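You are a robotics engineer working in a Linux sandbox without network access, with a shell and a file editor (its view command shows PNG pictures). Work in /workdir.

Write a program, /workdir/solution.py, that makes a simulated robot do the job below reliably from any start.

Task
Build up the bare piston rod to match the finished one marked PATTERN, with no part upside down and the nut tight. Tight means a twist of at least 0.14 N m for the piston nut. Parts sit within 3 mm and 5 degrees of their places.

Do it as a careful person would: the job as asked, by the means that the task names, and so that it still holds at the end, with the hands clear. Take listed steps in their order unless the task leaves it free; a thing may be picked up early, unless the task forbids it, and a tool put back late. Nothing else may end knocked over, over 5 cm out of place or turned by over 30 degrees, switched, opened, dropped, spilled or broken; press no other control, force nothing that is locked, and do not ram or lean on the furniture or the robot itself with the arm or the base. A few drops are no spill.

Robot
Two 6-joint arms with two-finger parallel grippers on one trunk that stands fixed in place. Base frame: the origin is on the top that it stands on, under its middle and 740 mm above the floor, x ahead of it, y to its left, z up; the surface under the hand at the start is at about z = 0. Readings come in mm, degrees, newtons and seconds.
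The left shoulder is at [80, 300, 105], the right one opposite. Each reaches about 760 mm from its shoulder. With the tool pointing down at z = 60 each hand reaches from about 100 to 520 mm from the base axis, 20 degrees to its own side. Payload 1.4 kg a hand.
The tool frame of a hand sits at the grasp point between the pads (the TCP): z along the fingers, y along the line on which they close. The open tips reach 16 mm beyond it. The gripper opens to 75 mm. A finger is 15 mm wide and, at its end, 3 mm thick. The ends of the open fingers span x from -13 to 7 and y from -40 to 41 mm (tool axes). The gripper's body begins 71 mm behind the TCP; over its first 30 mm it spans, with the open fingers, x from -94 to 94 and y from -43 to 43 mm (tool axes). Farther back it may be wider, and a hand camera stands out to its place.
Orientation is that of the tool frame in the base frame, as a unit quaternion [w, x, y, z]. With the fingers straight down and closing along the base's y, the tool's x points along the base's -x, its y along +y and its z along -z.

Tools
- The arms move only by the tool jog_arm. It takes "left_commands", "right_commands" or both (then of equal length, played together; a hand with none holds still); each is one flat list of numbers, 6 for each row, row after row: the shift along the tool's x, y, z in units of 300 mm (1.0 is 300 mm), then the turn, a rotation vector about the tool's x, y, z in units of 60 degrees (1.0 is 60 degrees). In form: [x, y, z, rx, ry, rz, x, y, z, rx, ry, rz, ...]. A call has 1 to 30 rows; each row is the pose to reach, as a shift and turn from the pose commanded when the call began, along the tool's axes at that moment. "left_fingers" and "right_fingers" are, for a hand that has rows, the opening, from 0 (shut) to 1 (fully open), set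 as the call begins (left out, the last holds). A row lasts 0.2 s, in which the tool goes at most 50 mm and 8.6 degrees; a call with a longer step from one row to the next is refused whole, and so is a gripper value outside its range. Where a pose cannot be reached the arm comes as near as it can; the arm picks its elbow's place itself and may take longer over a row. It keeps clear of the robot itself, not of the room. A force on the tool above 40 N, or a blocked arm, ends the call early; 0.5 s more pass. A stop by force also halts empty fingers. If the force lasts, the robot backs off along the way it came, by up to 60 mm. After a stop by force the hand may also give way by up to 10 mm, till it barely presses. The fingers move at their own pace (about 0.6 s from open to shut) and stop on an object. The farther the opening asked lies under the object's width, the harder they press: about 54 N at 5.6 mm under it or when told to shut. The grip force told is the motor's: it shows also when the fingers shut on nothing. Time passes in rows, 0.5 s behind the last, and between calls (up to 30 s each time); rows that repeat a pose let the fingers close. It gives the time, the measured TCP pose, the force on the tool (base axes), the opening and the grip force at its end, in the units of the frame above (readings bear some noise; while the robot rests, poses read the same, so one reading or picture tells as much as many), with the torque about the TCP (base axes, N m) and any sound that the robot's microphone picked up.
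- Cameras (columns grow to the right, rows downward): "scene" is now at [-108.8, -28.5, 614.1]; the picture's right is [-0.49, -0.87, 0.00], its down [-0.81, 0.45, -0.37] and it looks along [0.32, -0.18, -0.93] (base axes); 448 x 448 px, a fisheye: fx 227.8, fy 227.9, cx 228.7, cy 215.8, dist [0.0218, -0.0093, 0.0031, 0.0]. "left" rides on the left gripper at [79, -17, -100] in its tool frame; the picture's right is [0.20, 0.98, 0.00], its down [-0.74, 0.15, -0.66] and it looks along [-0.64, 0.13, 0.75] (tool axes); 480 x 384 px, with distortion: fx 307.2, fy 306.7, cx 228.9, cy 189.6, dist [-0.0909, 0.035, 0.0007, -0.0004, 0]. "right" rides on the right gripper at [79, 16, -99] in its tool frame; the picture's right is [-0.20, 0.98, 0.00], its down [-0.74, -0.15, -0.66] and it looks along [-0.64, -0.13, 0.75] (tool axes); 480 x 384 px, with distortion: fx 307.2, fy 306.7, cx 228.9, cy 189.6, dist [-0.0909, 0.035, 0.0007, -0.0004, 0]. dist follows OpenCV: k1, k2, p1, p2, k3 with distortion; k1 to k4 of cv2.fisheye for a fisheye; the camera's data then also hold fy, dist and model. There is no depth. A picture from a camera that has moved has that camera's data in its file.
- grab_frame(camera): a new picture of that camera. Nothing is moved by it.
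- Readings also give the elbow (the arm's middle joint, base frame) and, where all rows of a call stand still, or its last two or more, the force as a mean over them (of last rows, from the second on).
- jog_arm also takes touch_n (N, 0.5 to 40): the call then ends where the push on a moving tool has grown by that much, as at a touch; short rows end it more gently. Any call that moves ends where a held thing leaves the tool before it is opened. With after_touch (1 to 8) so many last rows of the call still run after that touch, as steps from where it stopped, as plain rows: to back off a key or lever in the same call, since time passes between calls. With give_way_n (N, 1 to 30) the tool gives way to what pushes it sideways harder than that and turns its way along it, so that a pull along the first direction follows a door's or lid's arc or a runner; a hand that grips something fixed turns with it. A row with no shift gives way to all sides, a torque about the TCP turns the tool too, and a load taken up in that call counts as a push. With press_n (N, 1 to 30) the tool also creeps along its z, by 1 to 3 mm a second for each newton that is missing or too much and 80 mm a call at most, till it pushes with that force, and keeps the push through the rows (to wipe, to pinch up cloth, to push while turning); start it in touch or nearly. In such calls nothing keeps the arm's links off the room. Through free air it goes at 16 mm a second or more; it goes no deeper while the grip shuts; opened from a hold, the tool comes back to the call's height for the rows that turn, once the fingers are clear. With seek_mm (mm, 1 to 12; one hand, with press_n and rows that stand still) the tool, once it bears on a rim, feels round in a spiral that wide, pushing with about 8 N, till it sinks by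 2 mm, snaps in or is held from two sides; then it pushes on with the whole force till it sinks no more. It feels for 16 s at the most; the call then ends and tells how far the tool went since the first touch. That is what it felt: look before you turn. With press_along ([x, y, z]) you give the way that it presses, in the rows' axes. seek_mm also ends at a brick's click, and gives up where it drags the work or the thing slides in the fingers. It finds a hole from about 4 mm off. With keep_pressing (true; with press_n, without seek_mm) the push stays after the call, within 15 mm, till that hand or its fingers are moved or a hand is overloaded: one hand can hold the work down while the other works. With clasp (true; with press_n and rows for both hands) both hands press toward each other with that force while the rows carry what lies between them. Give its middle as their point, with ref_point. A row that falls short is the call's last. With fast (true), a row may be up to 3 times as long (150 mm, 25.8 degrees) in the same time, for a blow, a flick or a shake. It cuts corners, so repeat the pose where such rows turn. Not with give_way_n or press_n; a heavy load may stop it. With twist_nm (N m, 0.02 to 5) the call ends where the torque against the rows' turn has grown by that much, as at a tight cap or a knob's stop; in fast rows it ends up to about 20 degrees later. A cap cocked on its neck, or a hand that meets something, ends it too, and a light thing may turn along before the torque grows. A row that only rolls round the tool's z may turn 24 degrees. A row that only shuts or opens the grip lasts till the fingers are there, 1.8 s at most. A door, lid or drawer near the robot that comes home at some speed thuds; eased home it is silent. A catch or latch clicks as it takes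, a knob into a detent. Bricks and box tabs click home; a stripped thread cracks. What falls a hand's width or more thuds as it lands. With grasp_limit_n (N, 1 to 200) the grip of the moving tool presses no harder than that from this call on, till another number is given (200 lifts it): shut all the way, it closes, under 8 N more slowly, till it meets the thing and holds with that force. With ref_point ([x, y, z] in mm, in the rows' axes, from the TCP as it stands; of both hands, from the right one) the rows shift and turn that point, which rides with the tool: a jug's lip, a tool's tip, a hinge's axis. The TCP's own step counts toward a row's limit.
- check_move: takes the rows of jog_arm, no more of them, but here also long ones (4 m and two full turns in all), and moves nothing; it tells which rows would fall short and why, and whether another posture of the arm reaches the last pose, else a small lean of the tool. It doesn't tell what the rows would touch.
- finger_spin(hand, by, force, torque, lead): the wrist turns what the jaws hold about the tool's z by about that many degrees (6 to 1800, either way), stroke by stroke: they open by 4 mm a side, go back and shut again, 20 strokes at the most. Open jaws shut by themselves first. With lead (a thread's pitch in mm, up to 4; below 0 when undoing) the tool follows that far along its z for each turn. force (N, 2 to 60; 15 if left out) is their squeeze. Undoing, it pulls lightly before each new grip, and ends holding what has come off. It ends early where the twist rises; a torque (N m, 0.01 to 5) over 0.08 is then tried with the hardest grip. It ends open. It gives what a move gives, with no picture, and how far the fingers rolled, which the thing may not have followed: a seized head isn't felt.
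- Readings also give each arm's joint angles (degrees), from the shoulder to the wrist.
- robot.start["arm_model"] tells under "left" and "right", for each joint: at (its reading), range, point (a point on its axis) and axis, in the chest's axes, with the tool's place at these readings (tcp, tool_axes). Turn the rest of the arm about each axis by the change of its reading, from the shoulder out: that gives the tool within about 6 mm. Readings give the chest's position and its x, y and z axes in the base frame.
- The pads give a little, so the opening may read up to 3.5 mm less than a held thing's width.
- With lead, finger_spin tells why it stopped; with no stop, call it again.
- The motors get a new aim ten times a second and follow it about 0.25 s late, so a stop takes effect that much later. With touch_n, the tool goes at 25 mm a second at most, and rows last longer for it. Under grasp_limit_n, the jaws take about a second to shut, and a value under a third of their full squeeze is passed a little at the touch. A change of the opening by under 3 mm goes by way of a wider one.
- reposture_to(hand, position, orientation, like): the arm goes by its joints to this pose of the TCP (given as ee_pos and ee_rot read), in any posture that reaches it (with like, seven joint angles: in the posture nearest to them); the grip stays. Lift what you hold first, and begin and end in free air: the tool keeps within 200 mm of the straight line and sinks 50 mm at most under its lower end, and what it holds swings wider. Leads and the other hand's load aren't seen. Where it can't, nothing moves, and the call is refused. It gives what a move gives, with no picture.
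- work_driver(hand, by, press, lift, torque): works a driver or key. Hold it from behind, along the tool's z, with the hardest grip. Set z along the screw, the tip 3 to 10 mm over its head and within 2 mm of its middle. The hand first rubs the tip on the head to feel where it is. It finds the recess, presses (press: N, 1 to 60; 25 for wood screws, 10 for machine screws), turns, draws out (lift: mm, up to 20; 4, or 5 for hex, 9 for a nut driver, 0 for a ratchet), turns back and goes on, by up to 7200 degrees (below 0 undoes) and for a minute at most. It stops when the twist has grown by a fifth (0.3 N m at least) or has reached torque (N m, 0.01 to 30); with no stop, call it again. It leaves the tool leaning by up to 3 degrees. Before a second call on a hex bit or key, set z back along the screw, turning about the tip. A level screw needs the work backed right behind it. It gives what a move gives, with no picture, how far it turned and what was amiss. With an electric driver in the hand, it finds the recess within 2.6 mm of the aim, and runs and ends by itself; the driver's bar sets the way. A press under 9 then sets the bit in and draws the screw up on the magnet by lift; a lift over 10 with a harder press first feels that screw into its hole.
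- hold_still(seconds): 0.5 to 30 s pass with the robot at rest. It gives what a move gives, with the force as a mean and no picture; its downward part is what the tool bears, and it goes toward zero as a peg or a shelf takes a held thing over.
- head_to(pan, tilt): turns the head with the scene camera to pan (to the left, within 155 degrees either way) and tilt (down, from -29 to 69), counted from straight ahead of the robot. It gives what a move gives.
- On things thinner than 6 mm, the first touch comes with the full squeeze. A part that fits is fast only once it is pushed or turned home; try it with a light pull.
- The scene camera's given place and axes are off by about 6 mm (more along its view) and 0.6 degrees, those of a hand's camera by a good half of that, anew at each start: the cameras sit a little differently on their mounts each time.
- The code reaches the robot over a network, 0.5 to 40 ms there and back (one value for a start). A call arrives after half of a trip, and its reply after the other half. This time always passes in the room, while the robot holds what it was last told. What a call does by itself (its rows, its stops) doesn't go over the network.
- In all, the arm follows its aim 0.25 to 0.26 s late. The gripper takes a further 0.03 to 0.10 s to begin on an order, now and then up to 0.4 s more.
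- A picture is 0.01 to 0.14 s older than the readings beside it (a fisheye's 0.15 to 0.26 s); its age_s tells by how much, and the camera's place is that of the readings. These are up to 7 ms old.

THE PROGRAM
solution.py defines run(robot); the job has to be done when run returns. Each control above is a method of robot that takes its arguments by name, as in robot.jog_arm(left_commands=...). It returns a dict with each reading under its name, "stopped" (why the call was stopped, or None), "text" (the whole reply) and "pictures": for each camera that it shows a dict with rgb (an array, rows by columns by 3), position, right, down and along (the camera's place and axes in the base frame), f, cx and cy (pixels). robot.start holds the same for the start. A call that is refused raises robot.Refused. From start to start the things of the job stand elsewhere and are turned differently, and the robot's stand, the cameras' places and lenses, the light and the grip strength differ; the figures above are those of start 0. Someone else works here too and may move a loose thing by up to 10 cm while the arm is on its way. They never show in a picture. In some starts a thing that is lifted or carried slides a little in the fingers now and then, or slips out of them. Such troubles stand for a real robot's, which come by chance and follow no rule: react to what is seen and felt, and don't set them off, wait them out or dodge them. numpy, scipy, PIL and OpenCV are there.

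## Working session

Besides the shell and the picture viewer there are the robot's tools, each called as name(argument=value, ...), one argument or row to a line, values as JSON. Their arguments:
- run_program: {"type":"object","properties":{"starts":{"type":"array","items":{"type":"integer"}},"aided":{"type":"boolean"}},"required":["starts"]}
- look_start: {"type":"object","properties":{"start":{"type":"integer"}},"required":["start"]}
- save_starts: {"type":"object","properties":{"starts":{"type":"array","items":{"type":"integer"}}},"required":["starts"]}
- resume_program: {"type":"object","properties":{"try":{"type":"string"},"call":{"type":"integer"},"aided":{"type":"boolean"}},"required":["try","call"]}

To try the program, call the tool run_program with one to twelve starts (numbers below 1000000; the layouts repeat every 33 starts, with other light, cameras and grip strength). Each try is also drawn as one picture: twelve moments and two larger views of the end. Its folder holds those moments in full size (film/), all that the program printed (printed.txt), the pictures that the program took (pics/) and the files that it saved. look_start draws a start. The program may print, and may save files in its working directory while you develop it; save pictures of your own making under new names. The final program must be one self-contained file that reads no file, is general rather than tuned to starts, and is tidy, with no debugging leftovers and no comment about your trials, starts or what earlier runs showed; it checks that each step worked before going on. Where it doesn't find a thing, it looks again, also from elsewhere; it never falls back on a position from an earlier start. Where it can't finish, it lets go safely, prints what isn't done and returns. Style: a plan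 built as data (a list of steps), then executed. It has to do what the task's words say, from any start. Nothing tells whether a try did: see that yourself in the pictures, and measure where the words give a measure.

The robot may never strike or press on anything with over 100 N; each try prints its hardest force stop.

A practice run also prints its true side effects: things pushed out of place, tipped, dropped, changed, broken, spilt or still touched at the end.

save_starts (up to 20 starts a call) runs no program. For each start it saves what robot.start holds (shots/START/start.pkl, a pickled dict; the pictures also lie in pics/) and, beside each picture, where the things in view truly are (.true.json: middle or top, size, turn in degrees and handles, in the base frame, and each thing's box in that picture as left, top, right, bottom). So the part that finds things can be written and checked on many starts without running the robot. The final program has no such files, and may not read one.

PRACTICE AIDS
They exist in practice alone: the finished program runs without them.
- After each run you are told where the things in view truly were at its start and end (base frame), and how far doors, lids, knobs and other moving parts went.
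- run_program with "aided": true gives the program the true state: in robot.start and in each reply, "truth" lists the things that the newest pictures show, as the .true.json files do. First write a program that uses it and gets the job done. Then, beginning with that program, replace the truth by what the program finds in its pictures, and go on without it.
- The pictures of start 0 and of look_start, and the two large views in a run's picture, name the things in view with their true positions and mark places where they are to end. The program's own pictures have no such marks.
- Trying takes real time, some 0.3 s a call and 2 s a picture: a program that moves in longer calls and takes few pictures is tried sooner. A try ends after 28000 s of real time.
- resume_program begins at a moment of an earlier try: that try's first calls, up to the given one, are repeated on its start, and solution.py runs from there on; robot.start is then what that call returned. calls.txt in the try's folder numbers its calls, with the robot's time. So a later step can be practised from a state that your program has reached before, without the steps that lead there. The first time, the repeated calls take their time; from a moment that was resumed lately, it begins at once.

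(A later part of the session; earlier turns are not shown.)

```bash
cd /workdir && ls && wc -l src/*.py dev/*.py | tail -80 && cat dev/build.sh dev/full.py dev/harness.py
```

```text
dev
pics
runs
shots
solution.py
src
start0
   101 src/p1_geometry.py
   291 src/p2_vision.py
    85 src/p2b_stand.py
    99 src/p2c_parts.py
    67 src/p3_arm.py
   329 src/p4_motion.py
   187 src/p5_survey.py
   253 src/p6_skills.py
   241 src/p7_rod.py
    77 src/p8_plan.py
    19 dev/cal0.py
    22 dev/cal1.py
    43 dev/cal2.py
    18 dev/cal3.py
    37 dev/cal4.py
    23 dev/cal5.py
    44 dev/collect1.py
    16 dev/collect2.py
     6 dev/env.py
    40 dev/exp1.py
    38 dev/exp2.py
    21 dev/exp3.py
    18 dev/exp4.py
    10 dev/fake.py
     1 dev/full.py
   143 dev/geo.py
    50 dev/harness.py
    25 dev/kin.py
    39 dev/lib0.py
    26 dev/logs.py
    14 dev/mont.py
     8 dev/show.py
     4 dev/state.py
     1 dev/state_.py
    15 dev/t1.py
     8 dev/t10.py
     8 dev/t11.py
    21 dev/t12.py
     9 dev/t13.py
    21 dev/t14.py
    19 dev/t15.py
    38 dev/t16.py
    22 dev/t17.py
    35 dev/t18.py
     7 dev/t19.py
    18 dev/t2.py
    45 dev/t20.py
    12 dev/t21.py
    36 dev/t22.py
    17 dev/t23.py
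    53 dev/t24.py
    11 dev/t25.py
    17 dev/t26.py
    25 dev/t27.py
     6 dev/t28.py
    13 dev/t29.py
    26 dev/t3.py
     9 dev/t30.py
    16 dev/t31.py
    14 dev/t32.py
    15 dev/t33.py
    21 dev/t34.py
    12 dev/t35.py
    12 dev/t36.py
    13 dev/t37.py
    24 dev/t38.py
     9 dev/t39.py
    35 dev/t4.py
    13 dev/t40.py
    11 dev/t41.py
     8 dev/t42.py
    22 dev/t5.py
    12 dev/t6.py
    19 dev/t7.py
    15 dev/t8.py
    18 dev/t9.py
    10 dev/trace.py
  3186 total
#!/bin/bash
cd /workdir; cat src/p[1-8]*.py dev/harness.py "$@" > solution.py; python -c "import solution"
run=guarded(run)
import os,pickle,time,traceback,base64,zlib
np.set_printoptions(precision=1,suppress=True,linewidth=200)
LOG=[]; T0=time.time()
def debug(*a): _print(f'[{len(LOG)}]',*[np.round(x,2) if isinstance(x,float) else x for x in a],file=open('debug.txt','a'),flush=True)
_print=print
def print(*a): _print(f'[{len(LOG)}]',*[str(x)[:150] for x in a]); debug('##',*a)
_call,_look,_picture=Rig.call,Arm.look,Rig.picture
def _slim(r): return {k:v for k,v in r.items() if k not in('pictures','arm_model')}
def call(self,control,**a):
    try: r=_call(self,control,**a)
    except Trouble: LOG.append(dict(control=control,args=a,r=None)); raise
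    LOG.append(dict(control=control,args=a,r=_slim(r))); return r
def picture(self,camera):
    g=self.robot.grab_frame(camera=camera); LOG.append(dict(control='grab',cam=camera,pic=g['pictures'][camera],r=_slim(g))); return g['pictures'][camera]
def look(self,*a):
    v=_look(self,*a); room=self.rig.room
    LOG[-1].update(tool=self.pose,mount=self.mount,gap=self.gap,part=self.part and self.part.name,held=self.held,stand=room.stand,seated=[p.name for p in room.seated],where=sys._getframe(1).f_code.co_name,state=dump(self.rig)); return v
import sys
Rig.call,Arm.look,Rig.picture=call,look,picture
def dump(rig):
    L=lambda T:np.asarray(T).tolist()
    return dict(stand=L(rig.room.stand),pattern=L(rig.room.pattern),loose={p.name:L(T) for p,T in rig.room.loose.items()},seated=[p.name for p in rig.room.seated],maybe=rig.room.maybe_on_rod and rig.room.maybe_on_rod.name,
        arms={s:dict(stance=L(a.stance),mount=L(a.mount),offsets=L(a.offsets),part=a.part and a.part.name,held=L(a.held)) for s,a in rig.arms.items()})
def restore(rig,d):
    P={p.name:p for p in PARTS}; P[None]=None
    rig.room=Room(np.array(d['stand']),np.array(d['pattern'])); rig.room.loose={P[n]:np.array(T) for n,T in d['loose'].items()}; rig.room.seated=[P[n] for n in d['seated']]
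    for s,a in rig.arms.items():
        e=d['arms'][s]; rig.room.maybe_on_rod=P[d.get('maybe')]; a.stance=np.array(e.get('stance',np.eye(4))); a.mount,a.offsets,a.part,a.held=np.array(e['mount']),np.array(e['offsets']),P[e['part']],np.array(e['held'])
NAMES={'cylinder gland':'gland','stop tube':'stop tube','banded piston':'piston','cushion ring':'cushion ring','piston nut':'nut'}
def tr(rig,part=None): return [(NAMES[t['name']][:5],*np.round(t['centre'],1).tolist(),round(t['tilt'])) for t in rig.state.get('truth',[]) if part is None or NAMES[t['name']]==part.name]
def where(arm,axis):
    P=inv(axis)@arm.pose@arm.held
    return np.r_[apply(P,[0,0,-arm.part.height/2])[:2],np.degrees(P[:2,2])]
def guarded(main):
    def run(robot):
        try: main(robot)
        except Exception as e:
            print('CRASH',repr(e)[:200],[(f.name,f.lineno) for f in traceback.extract_tb(e.__traceback__)][-4:])
        finally:
            pickle.dump(LOG,open('log.pkl','wb')); print('calls',len(LOG),'real',round(time.time()-T0))
    return run
def resumed(robot):
    class Shim:
        def __getattr__(s,n): return getattr(robot,n)
    s=Shim(); pic=dict(rgb=np.zeros((8,8,3),np.uint8),position=[0,0,0],right=[1,0,0],down=[0,1,0],along=[0,0,1],f=1,fy=1,cx=0,cy=0,dist=[0]*5,model='radial')
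    rng=[[-148,173],[-88,118],[0,0],[2,175],[-88,88],[2,178],[-118,118]]
    s.start=dict(robot.start,pictures=dict(left=pic,right=pic),arm_model={k:dict(range=RANGES[k]) for k in SIDES})
    if 'left_ee_pos' not in s.start: s.start.update({k:v for k,v in robot.hold_still(seconds=.5).items() if k!='pictures'})
    rig=Rig(s); restore(rig,STATE); return rig
RANGES={'left': [[-148.0, 173.0], [-88.0, 118.0], [0.0, 0.0], [2.0, 175.0], [-88.0, 88.0], [2.0, 178.0], [-118.0, 118.0]], 'right': [[-148.0, 173.0], [-88.0, 118.0], [0.0, 0.0], [2.0, 175.0], [-88.0, 88.0], [2.0, 178.0], [-118.0, 118.0]]}
```

```bash
cd /workdir && cat src/p1_geometry.py src/p2_vision.py src/p2b_stand.py
```

```text
"""Build up the bare piston rod to match the one marked PATTERN.

Lengths are in mm and angles in degrees. A pose is a 4 x 4 matrix in the base
frame. The arms' readings are some degrees off, so each arm is first calibrated
on the rod's stand, and all poses here are true ones unless they are named read.
"""
import itertools
from dataclasses import dataclass, field

import cv2
import numpy as np
from scipy.optimize import least_squares
from scipy.sparse.csgraph import dijkstra
from scipy.spatial import ConvexHull
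from scipy.spatial.transform import Rotation

UP = np.array([0.0, 0.0, 1.0])
SIDES = ("left", "right")


class Trouble(Exception):
    """A step did not work out; it may be tried again."""


class NoWay(Trouble):
    """No clear way leads to a pose; nothing has moved."""


# ------------------------------------------------------------------ geometry

def unit(v):
    v = np.asarray(v, float)
    return v / np.maximum(np.linalg.norm(v, axis=-1, keepdims=True), 1e-12)


def angle(a, b):
    return float(np.degrees(np.arccos(np.clip(unit(a) @ unit(b), -1, 1))))


def wrap(a, period=360.0):
    return (a + period / 2) % period - period / 2


def shift(x=0.0, y=0.0, z=0.0):
    """Translations; the arguments may be arrays."""
    x, y, z = np.broadcast_arrays(x, y, z)
    T = np.tile(np.eye(4), x.shape + (1, 1))
    T[..., 0, 3], T[..., 1, 3], T[..., 2, 3] = x, y, z
    return T


def turn(axis, degrees):
    """Rotations about "x", "y" or "z"; the angle may be an array."""
    a = np.radians(np.asarray(degrees, float))
    i, j = {"x": (1, 2), "y": (2, 0), "z": (0, 1)}[axis]
    T = np.tile(np.eye(4), a.shape + (1, 1))
    T[..., i, i] = T[..., j, j] = np.cos(a)
    T[..., j, i], T[..., i, j] = np.sin(a), -np.sin(a)
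    return T


def inv(T):
    return np.linalg.inv(T)


def apply(T, points):
    return np.asarray(points, float) @ T[:3, :3].T + T[:3, 3]


def to_pose(x):
    """The pose of a shift and a rotation vector."""
    T = shift(*x[:3])
    T[:3, :3] = Rotation.from_rotvec(x[3:6], degrees=True).as_matrix()
    return T


def to_vector(T):
    return np.concatenate([T[..., :3, 3], Rotation.from_matrix(T[..., :3, :3]).as_rotvec(degrees=True)], -1)


def swing(a, b):
    """The least rotation that takes direction a to direction b."""
    return to_pose(np.r_[0, 0, 0, unit(np.cross(a, b) + 1e-9 * np.cross(a, [0.6, 0.8, 0])) * angle(a, b)])


def heading(T):
    return float(np.degrees(np.arctan2(T[1, 0], T[0, 0])))


def aim(azimuth, pitch):
    """A hand that closes level and points `pitch` ahead of straight down, its camera underneath."""
    return turn("z", azimuth) @ turn("y", 180.0 - np.asarray(pitch))


def line_of(a, b, step=8.0):
    """Poses on the straight way from a to b, without a."""
    x = to_vector(inv(a) @ b)
    n = max(1, int(np.ceil(max(np.linalg.norm(x[:3]), 2 * np.linalg.norm(x[3:])) / step)))
    return np.array([a @ to_pose(x * (k + 1) / n) for k in range(n)])


# ------------------------------------------------------- cameras and outlines

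BORDER = 120


class View:
    """A picture with its camera's lens and pose."""

    def __init__(self, picture, pose=None):
        self.rgb = np.ascontiguousarray(picture["rgb"])
        self.size = np.array(self.rgb.shape[1::-1])
        self.given_pose = shift(*picture["position"])
        axes = np.array([picture["right"], picture["down"], picture["along"]]).T
        self.given_pose[:3, :3] = Rotation.from_matrix(axes).as_matrix()
        self.pose = self.given_pose if pose is None else pose
        self.focal = np.array([picture["f"], picture["fy"]])
        self.centre = np.array([picture["cx"], picture["cy"]])
        self.k = np.array(picture["dist"], float)
        self.fisheye = picture["model"] == "fisheye"
        self.blocked = np.zeros(self.rgb.shape[:2], np.uint8)
        smooth = cv2.GaussianBlur(self.rgb.astype(np.float32), (0, 0), 0.6)
        r, g, b = cv2.split(smooth)
        opponent = np.dstack([(r + g + b) / 3, r - b, g - (r + b) / 2])
        self.gradient = [cv2.Sobel(opponent, cv2.CV_32F, i, 1 - i, scale=1 / 8) for i in (1, 0)]
        self.screens = []
        self._strokes = None

    def project(self, points, frame=np.eye(4)):
        """Pixels of points that are given in `frame`."""
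        x, y, z = np.moveaxis(apply(inv(self.pose) @ frame, points), -1, 0)
        k = self.k
        if self.fisheye:
            r = np.maximum(np.hypot(x, y), 1e-9)
            t = np.arctan2(r, z)
            gain = t * np.polyval([k[3], k[2], k[1], k[0], 1], t * t) / r
            return np.stack([x * gain, y * gain], -1) * self.focal + self.centre
        x, y = (np.clip(c / np.maximum(z, 1e-3), -3, 3) for c in (x, y))
        r2 = x * x + y * y
        gain = np.polyval([k[4], k[1], k[0], 1], r2)
        return np.stack([x * gain + 2 * k[2] * x * y + k[3] * (r2 + 2 * x * x),
                         y * gain + 2 * k[3] * x * y + k[2] * (r2 + 2 * y * y)], -1) * self.focal + self.centre

    def rays(self, pixels):
        """Directions, in the base frame, in which these pixels look."""
        matrix = np.array([[self.focal[0], 0, self.centre[0]], [0, self.focal[1], self.centre[1]], [0, 0, 1]])
        undistort = cv2.fisheye.undistortPoints if self.fisheye else cv2.undistortPoints
        flat = undistort(np.reshape(pixels, (-1, 1, 2)).astype(float), matrix, self.k).reshape(-1, 2)
        return unit(np.c_[flat, np.ones(len(flat))]) @ self.pose[:3, :3].T

    def at_height(self, pixels, z):
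        rays = self.rays(pixels)
        return self.pose[:3, 3] + rays * (z - self.pose[2, 3]) / np.minimum(rays[:, 2:], -1e-3)

    def frames(self, pixels):
        return np.all((pixels > 3) & (pixels < self.size - 4), -1)

    def shows(self, pixels):
        u, v = np.moveaxis(np.clip(np.round(pixels), 0, self.size - 1).astype(int), -1, 0)
        return self.frames(pixels) & (self.blocked[v, u] == 0)

    def cover(self, corners, frame, margin):
        """Leave out the pixels behind a convex body."""
        hull = cv2.convexHull(np.round(self.project(corners, frame)).astype(np.int32))
        cv2.polylines(cv2.fillConvexPoly(self.blocked, hull, 1), [hull], True, 1, 2 * margin + 1)

    def cover_balls(self, centres, radii):
        for centre, radius in zip(apply(inv(self.pose), centres), radii):
            if centre[2] > 0.45 * np.linalg.norm(centre) > 0.5 * radius:
                self.cover(np.c_[polygon(radius, 12), np.zeros(12)], self.pose @ shift(*centre) @ swing(UP, centre), 0)

    def strokes(self):
        """For each of eight directions, how much each pixel looks like an edge across it; with an empty border."""
        if self._strokes is None:
            gx, gy = self.gradient
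            maps = []
            for a in np.arange(8) * np.pi / 8:
                across = np.linalg.norm(gx * np.cos(a) + gy * np.sin(a), axis=2)
                along = np.linalg.norm(gy * np.cos(a) - gx * np.sin(a), axis=2)
                edge = np.clip((across - 1.2 * along) / 12, 0, 1).astype(np.float32)
                maps.append(cv2.GaussianBlur(edge, (0, 0), 1.2) - 0.7 * cv2.GaussianBlur(edge, (0, 0), 5))
            self._strokes = np.pad(maps, ((0, 0), (BORDER, BORDER), (BORDER, BORDER)))
        return self._strokes


def sample(image, pixels, how=cv2.INTER_CUBIC):
    grid = pixels.reshape(len(pixels), -1, 2).astype(np.float32)
    return cv2.remap(image, grid[..., 0], grid[..., 1], how).reshape(pixels.shape[:-1] + image.shape[2:])


def polygon(radius, corners):
    t = np.linspace(0, 2 * np.pi, corners, endpoint=False)
    return radius * np.c_[np.cos(t), np.sin(t)]


class Shape:
    """Upright prisms and cylinders, with points along the edges that a camera sees on them."""

    def __init__(self, step):
        self.step = step
        self.points, self.tangents = np.zeros((0, 3)), np.zeros((0, 3))
        self.solids, self.barrels = [], []
        self.bore = None

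    def _add(self, points, tangents):
        self.points = np.r_[self.points, points]
        self.tangents = np.r_[self.tangents, np.broadcast_to(tangents, points.shape)]
        return self

    def _spaced(self, a, b):
        n = max(2, round(float(np.linalg.norm(np.subtract(b, a))) / self.step))
        return np.linspace(a, b, n + 1)[1:-1]

    def line(self, a, b):
        return self._add(self._spaced(a, b), unit(np.subtract(b, a)))

    def circle(self, radius, z, x=0.0, y=0.0):
        ring = polygon(1, max(10, round(2 * np.pi * radius / self.step)))
        return self._add(np.c_[radius * ring, 0 * ring[:, 0]] + [x, y, z], np.c_[-ring[:, 1], ring[:, 0], 0 * ring[:, 0]])

    def solid(self, outline, z0, z1):
        outline = np.array(outline, float)
        side = np.roll(outline, -1, 0) - outline
        normals = unit(np.c_[side[:, 1], -side[:, 0], 0 * side[:, 0]])
        self.solids.append((np.r_[normals, [UP, -UP]], np.r_[(normals[:, :2] * outline).sum(1), z1, -z0]))
        return self

    def hull(self, corners):
        planes = ConvexHull(corners).equations
        self.solids.append((planes[:, :3], -planes[:, 3]))
        return self

    def prism(self, outline, z0, z1):
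        for a, b in zip(outline, np.roll(outline, -1, 0)):
            self.line([*a, z0], [*b, z0]).line([*a, z1], [*b, z1]).line([*a, z0], [*a, z1])
        return self.solid(outline, z0, z1)

    def box(self, x0, x1, y0, y1, z0, z1):
        return self.prism([(x0, y0), (x1, y0), (x1, y1), (x0, y1)], z0, z1)

    def cylinder(self, radius, z0, z1, rims=(True, True), chamfer=0.0):
        for z in itertools.compress((z0, z1), rims):
            self.circle(radius - chamfer, z)
        self.barrels.append((radius, self._spaced(z0, z1)))
        return self.solid(polygon(radius, 24), z0, z1)

    def bored(self, radius, mouth, half):
        """A bore from -half to half. From each end, its near mouth shows with radius `mouth`, its far one bare."""
        self.bore = radius, mouth, half
        return self

    def hides(self, eye, points, margin=0.5):
        hidden = np.zeros(len(points), bool)
        for normals, limits in self.solids:
            rate = (points - eye) @ normals.T
            t = (limits - margin - normals @ eye) / np.where(np.abs(rate) < 1e-9, 1e-9, rate)
            hidden |= np.where(rate < 0, t, 0).max(1).clip(0) < np.where(rate >= 0, t, 1).min(1).clip(None, 1)
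        if self.bore:
            radius, _, half = self.bore
            rays = points - eye
            t = ((np.array([[half], [-half]]) - eye[2]) / (rays[:, 2] + 1e-9)).clip(0, 1)
            hidden &= np.linalg.norm(eye[:2] + t[..., None] * rays[:, :2], axis=2).max(0) > radius + margin
        return hidden

    def edges(self, eye):
        points, tangents = [self.points], [self.tangents]
        for radius, heights in self.barrels:
            half = np.arccos(min(radius / max(np.hypot(*eye[:2]), 1e-6), 1))
            for a in np.arctan2(eye[1], eye[0]) + np.array([-half, half]):
                points.append(np.outer(heights, UP) + [radius * np.cos(a), radius * np.sin(a), 0])
                tangents.append(np.tile(UP, (len(heights), 1)))
        if self.bore:
            radius, mouth, half = self.bore
            ends = Shape(self.step).circle(mouth, np.copysign(half, eye[2])).circle(radius, np.copysign(half - 1, -eye[2]))
            points.append(ends.points)
            tangents.append(ends.tangents)
        points, tangents = np.vstack(points), np.vstack(tangents)
        seen = ~self.hides(eye, points)
        return points[seen], tangents[seen]


def outline_in(view, shape, pose, screens=()):
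    """The shape's visible edge points, their pixels and the edges' normals in the picture."""
    eye = view.pose[:3, 3]
    points, tangents = shape.edges(apply(inv(pose), eye))
    for screen, where in [*screens, *view.screens]:
        seen = ~screen.hides(apply(inv(where), eye), apply(inv(where) @ pose, points), margin=-1.0)
        points, tangents = points[seen], tangents[seen]
    pixels = view.project(points, pose)
    along = unit(view.project(points + 0.1 * tangents, pose) - pixels)
    return points, pixels, np.c_[-along[:, 1], along[:, 0]]


def nearest_edges(view, pixels, normals, reach):
    """How far along each normal the likeliest edge lies, and how distinct it is (0 to 1)."""
    steps = np.arange(-reach - 0.25, reach + 0.26, 0.25)
    along = np.c_[normals[:, 1], -normals[:, 0]]
    grid = (pixels[:, None, None] + steps[:, None, None] * normals[:, None, None]
            + np.array([-1.0, 0, 1])[:, None] * along[:, None, None])
    gx, gy = (sample(g, grid).mean(2) for g in view.gradient)
    strength, skew = (np.linalg.norm(gx * d[:, 0, None, None] + gy * d[:, 1, None, None], axis=2) for d in (normals, along))
    before, here, after = strength[:, :-2], strength[:, 1:-1], strength[:, 2:]
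    peak = (here >= before) & (here > after) & (skew[:, 1:-1] < 0.6 * here)
    score = peak * np.minimum(here, 25) * np.exp(-(steps[1:-1] / reach) ** 2)
    best = np.arange(len(pixels)), score.argmax(1)
    a, b, c = before[best], here[best], after[best]
    offsets = steps[1:-1][best[1]] + 0.25 * np.clip(0.5 * (a - c) / np.minimum(a - 2 * b + c, -1e-6), -1, 1)
    return offsets, np.clip((b - 1.5) / 6, 0, 1) * (score[best] > 0)


def best_shift(view, pixels, normals, reach):
    """The shift in the picture that lays an outline best on its edges, and the score."""
    maps, size = view.strokes(), 2 * reach + 1
    directions = np.round(np.arctan2(normals[:, 1], normals[:, 0]) * 8 / np.pi).astype(int) % 8
    near = np.all((pixels > -reach) & (pixels < view.size + reach - 1), 1)
    total = np.zeros((size, size), np.float32)
    for (u, v), d in zip(np.round(pixels[near]).astype(int) + BORDER - reach, directions[near]):
        total += maps[d, v:v + size, u:u + size]
    row, column = np.unravel_index(total.argmax(), total.shape)
    return np.array([column, row], float) - reach, float(total.max()) / max(len(pixels), 1)


@dataclass
class Fit:
    pose: np.ndarray
    quality: float = 0.0                # share of the visible outline that lies on an edge
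    seen: float = 0.0                   # share of the outline that lies in the pictures
    covariance: np.ndarray = None       # of the pose, in the shape's own frame


def fit_edges(views, shape, pose, spread, reaches=(4, 3, 2, 1.5, 1.5), screens=(), prior=None):
    """Refine a pose on the pictures' edges; `spread` is how far it may lie from `prior`, per base axis."""
    prior = pose if prior is None else prior
    scaled = np.kron(np.eye(2), prior[:3, :3]) / np.array(spread)[:, None]
    stiffness = scaled.T @ scaled
    nudges = [to_pose(0.01 * e) for e in np.eye(6)]
    for reach in reaches:
        slopes, offsets, weights, count = [], [], [], 0
        for view in views:
            points, pixels, normals = outline_in(view, shape, pose, screens)
            count += len(points)
            shown = view.frames(pixels)
            if shown.any():
                points, pixels, normals = points[shown], pixels[shown], normals[shown]
                slopes.append(np.stack([((view.project(points, pose @ n) - pixels) * normals).sum(1) / 0.01
                                        for n in nudges], 1))
                found = nearest_edges(view, pixels, normals, reach)
                offsets.append(found[0])
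                weights.append(found[1])
        if not slopes:
            return Fit(pose)
        J, offsets, weights = np.vstack(slopes), np.concatenate(offsets), np.concatenate(weights)
        x, pull = np.zeros(6), stiffness @ to_vector(inv(pose) @ prior)
        for scale in (reach, reach / 2, reach / 3):
            w = weights / (1 + ((offsets - J @ x) / scale) ** 2) ** 2
            information = J.T @ (J * w[:, None]) + stiffness
            x = np.linalg.solve(information, J.T @ (w * offsets) + pull)
        pose = pose @ to_pose(x)
    quality = float(np.mean(weights * (np.abs(offsets - J @ x) < 0.8)))
    return Fit(pose, quality, len(weights) / count, inv(information))


def closure(view, shape, pose):
    """How well the weakest of the four sides of an outline lies on edges; they are counted from the shape's axis."""
    _, pixels, normals = outline_in(view, shape, pose)
    middle, ahead = view.project([[0, 0, 0], [0, 0, 1]], pose)
    axis = unit(ahead - middle)
    axes = np.array([axis, [-axis[1], axis[0]]])
    places, facing = (pixels - middle) @ axes.T, np.abs(normals @ axes.T)
    offsets, weights = nearest_edges(view, pixels, normals, 1.5)
    good = weights * (np.abs(offsets) < 1) * view.shows(pixels)
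    sides = [(facing[:, k] > 0.75) & (s * places[:, k] > 0.5 * np.max(s * places[:, k])) for k in (0, 1) for s in (1, -1)]
    return min(good[side].sum() / max(side.sum(), 3) for side in sides)


def about(point, rotation):
    return shift(*point) @ rotation @ shift(*np.negative(point))


def search(view, shape, pose, reach, rolls=(0,), depths=(0,), screens=()):
    """Turn a pose about the camera till the shape's outline lies best on the picture's edges."""
    best, camera = (-1.0, pose), view.pose
    for roll, depth in itertools.product(rolls, depths):
        moved = camera @ shift(z=depth) @ turn("z", roll) @ inv(camera) @ pose
        _, pixels, normals = outline_in(view, shape, moved, screens)
        if len(pixels):
            offset, score = best_shift(view, pixels, normals, reach)
            if score > best[0]:
                best = score, about(camera[:3, 3], swing(*view.rays(pixels.mean(0) + [[0, 0], offset]))) @ moved
    return best[1]


# ------------------------------------------------------------------ the stands

COLLAR_TOP, SHOULDER, THREAD_FOOT, ROD_TOP = 52.0, 142.0, 178.0, 194.0


def plate_shape(step):
    shape = Shape(step).box(-40, 40, -50, 50, 0, 9.5)
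    for x, y in itertools.product((-31, 31), (-41, 41)):
        shape.circle(5, 9.5, x, y)
    return shape


def stand_shape(step, seated=()):
    shape = plate_shape(step).box(-19, -9, -20, 20, 9.5, 41.7).box(9, 19, -20, 20, 9.5, 41.7)
    shape.solid([(-9, -15), (9, -15), (9, 15), (-9, 15)], 11, 43).solid([(-24, -7), (24, -7), (24, 7), (-24, 7)], 19, 33)
    shape.cylinder(14.8, 43.8, 51.1).cylinder(9.9, 51.1, 140).cylinder(6.5, 140, THREAD_FOOT, (False, False))
    for part in seated:
        part.added_to(shape, part.seat)
    shape.step = step / 3
    return shape.cylinder(5.6, THREAD_FOOT, ROD_TOP, (False, True), chamfer=0.5)


class TableMap:
    """A picture laid flat at some height, as colours relative to the table's wood."""

    def __init__(self, view, z, low=(-120, -660), high=(760, 600), step=2.0):
        self.low, self.step = np.array(low, float), step
        x, y = np.meshgrid(*(np.arange(a, b, step) for a, b in zip(low, high)), indexing="ij")
        pixels = view.project(np.dstack([x, y, np.full_like(x, z)]))
        self.shown = view.shows(pixels)
        r, g, b = cv2.split(np.log(sample(view.rgb, pixels).astype(np.float32) + 8))
        layers = np.dstack([(r + g + b) / 3, r - b, g - b])
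        wood = self.shown & (r - b > 0.35) & (r - g > 0.1)
        typical = np.median(layers[wood], 0) if wood.any() else np.array([4.8, 0.7, 0.4])
        self.light = layers[..., 0] - typical[0]
        self.grey = np.clip(1 - layers[..., 1] / typical[1], -1, 1) * self.shown
        self.yellow = np.clip((layers[..., 2] - typical[2] - 0.2) / 0.3, 0, 1) * self.shown

    def mean(self, layer, region, size):
        """The mean of a layer around each cell, over the offsets where region(x, y) holds."""
        offsets = np.arange(-round(size / self.step), round(size / self.step) + 1) * self.step
        kernel = region(*np.meshgrid(offsets, offsets, indexing="ij")).astype(np.float32)
        return cv2.filter2D(layer.astype(np.float32), -1, kernel / kernel.sum())

    def roundness(self, layers, radius, order=1):
        """How well a circle around each cell follows a rise outward in the layers (order 2: a rise or a fall)."""
        offsets = np.arange(-round((radius + 4) / self.step), round((radius + 4) / self.step) + 1) * self.step
        spoke = offsets[:, None] + 1j * offsets
        kernel = np.exp(-((abs(spoke) - radius) / 1.5) ** 2)
        kernel = kernel / kernel.sum() * np.exp(1j * order * np.angle(spoke))
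        slopes = [np.gradient(cv2.GaussianBlur(np.float32(layer), (0, 0), 0.7), self.step) for layer in layers]
        slopes = np.array([(gx + 1j * gy) ** order for gx, gy in slopes])
        votes = slopes.sum(0) / (abs(slopes).sum(0) + (0.02 if order == 1 else 0.015 ** 2)) * self.shown
        return sum(cv2.filter2D(np.float32(f(votes)), -1, np.float32(f(kernel))) for f in (np.real, np.imag)).clip(0)

    def peak(self, score):
        cell = np.unravel_index(score.argmax(), score.shape)
        return float(score[cell]), self.low + self.step * np.array(cell)


def patch(yaw, x0, x1, half_width):
    c, s = np.cos(np.radians(yaw)), np.sin(np.radians(yaw))
    return lambda x, y: (c * x + s * y >= x0) & (c * x + s * y <= x1) & (np.abs(c * y - s * x) <= half_width)


def find_stands(view):
    """Rough poses of the bare stand and of the one with the yellow PATTERN sign."""
    floor, raised = TableMap(view, 10, step=3.0), TableMap(view, 26, step=3.0)
    grey = np.clip(floor.grey, 0, 0.7) / 0.7
    bare, marked = [], []
    for yaw in range(-84, 90, 6):
        plate, core, rim = patch(yaw, -37, 37, 47), patch(yaw, -26, 40, 26), patch(yaw, -54, 54, 64)
        margin = patch(yaw, -43, 43, 53)
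        inside = floor.mean(grey * (floor.light < 0.1), lambda x, y: plate(x, y) & ~core(x, y), 70)
        outside = floor.mean(grey, lambda x, y: rim(x, y) & ~margin(x, y), 90)
        clevis = raised.mean(raised.yellow, patch(yaw, -22, 22, 20), 35)
        sign = raised.mean(raised.yellow, patch(yaw, -58, -36, 46), 80)
        bare.append((*floor.peak((inside - outside) * np.minimum(clevis / 0.15, 1) - sign), yaw))
        marked.append((*floor.peak(sign * np.minimum(inside / 0.2, 1) + 0.3 * (inside - outside)), yaw))
    found = [max(candidates, key=lambda c: c[0]) for candidates in (bare, marked)]
    if min(score for score, _, _ in found) < 0.45:
        raise Trouble("the two stands are not both in view")
    return [shift(*place) @ turn("z", yaw) for _, place, yaw in found]
```

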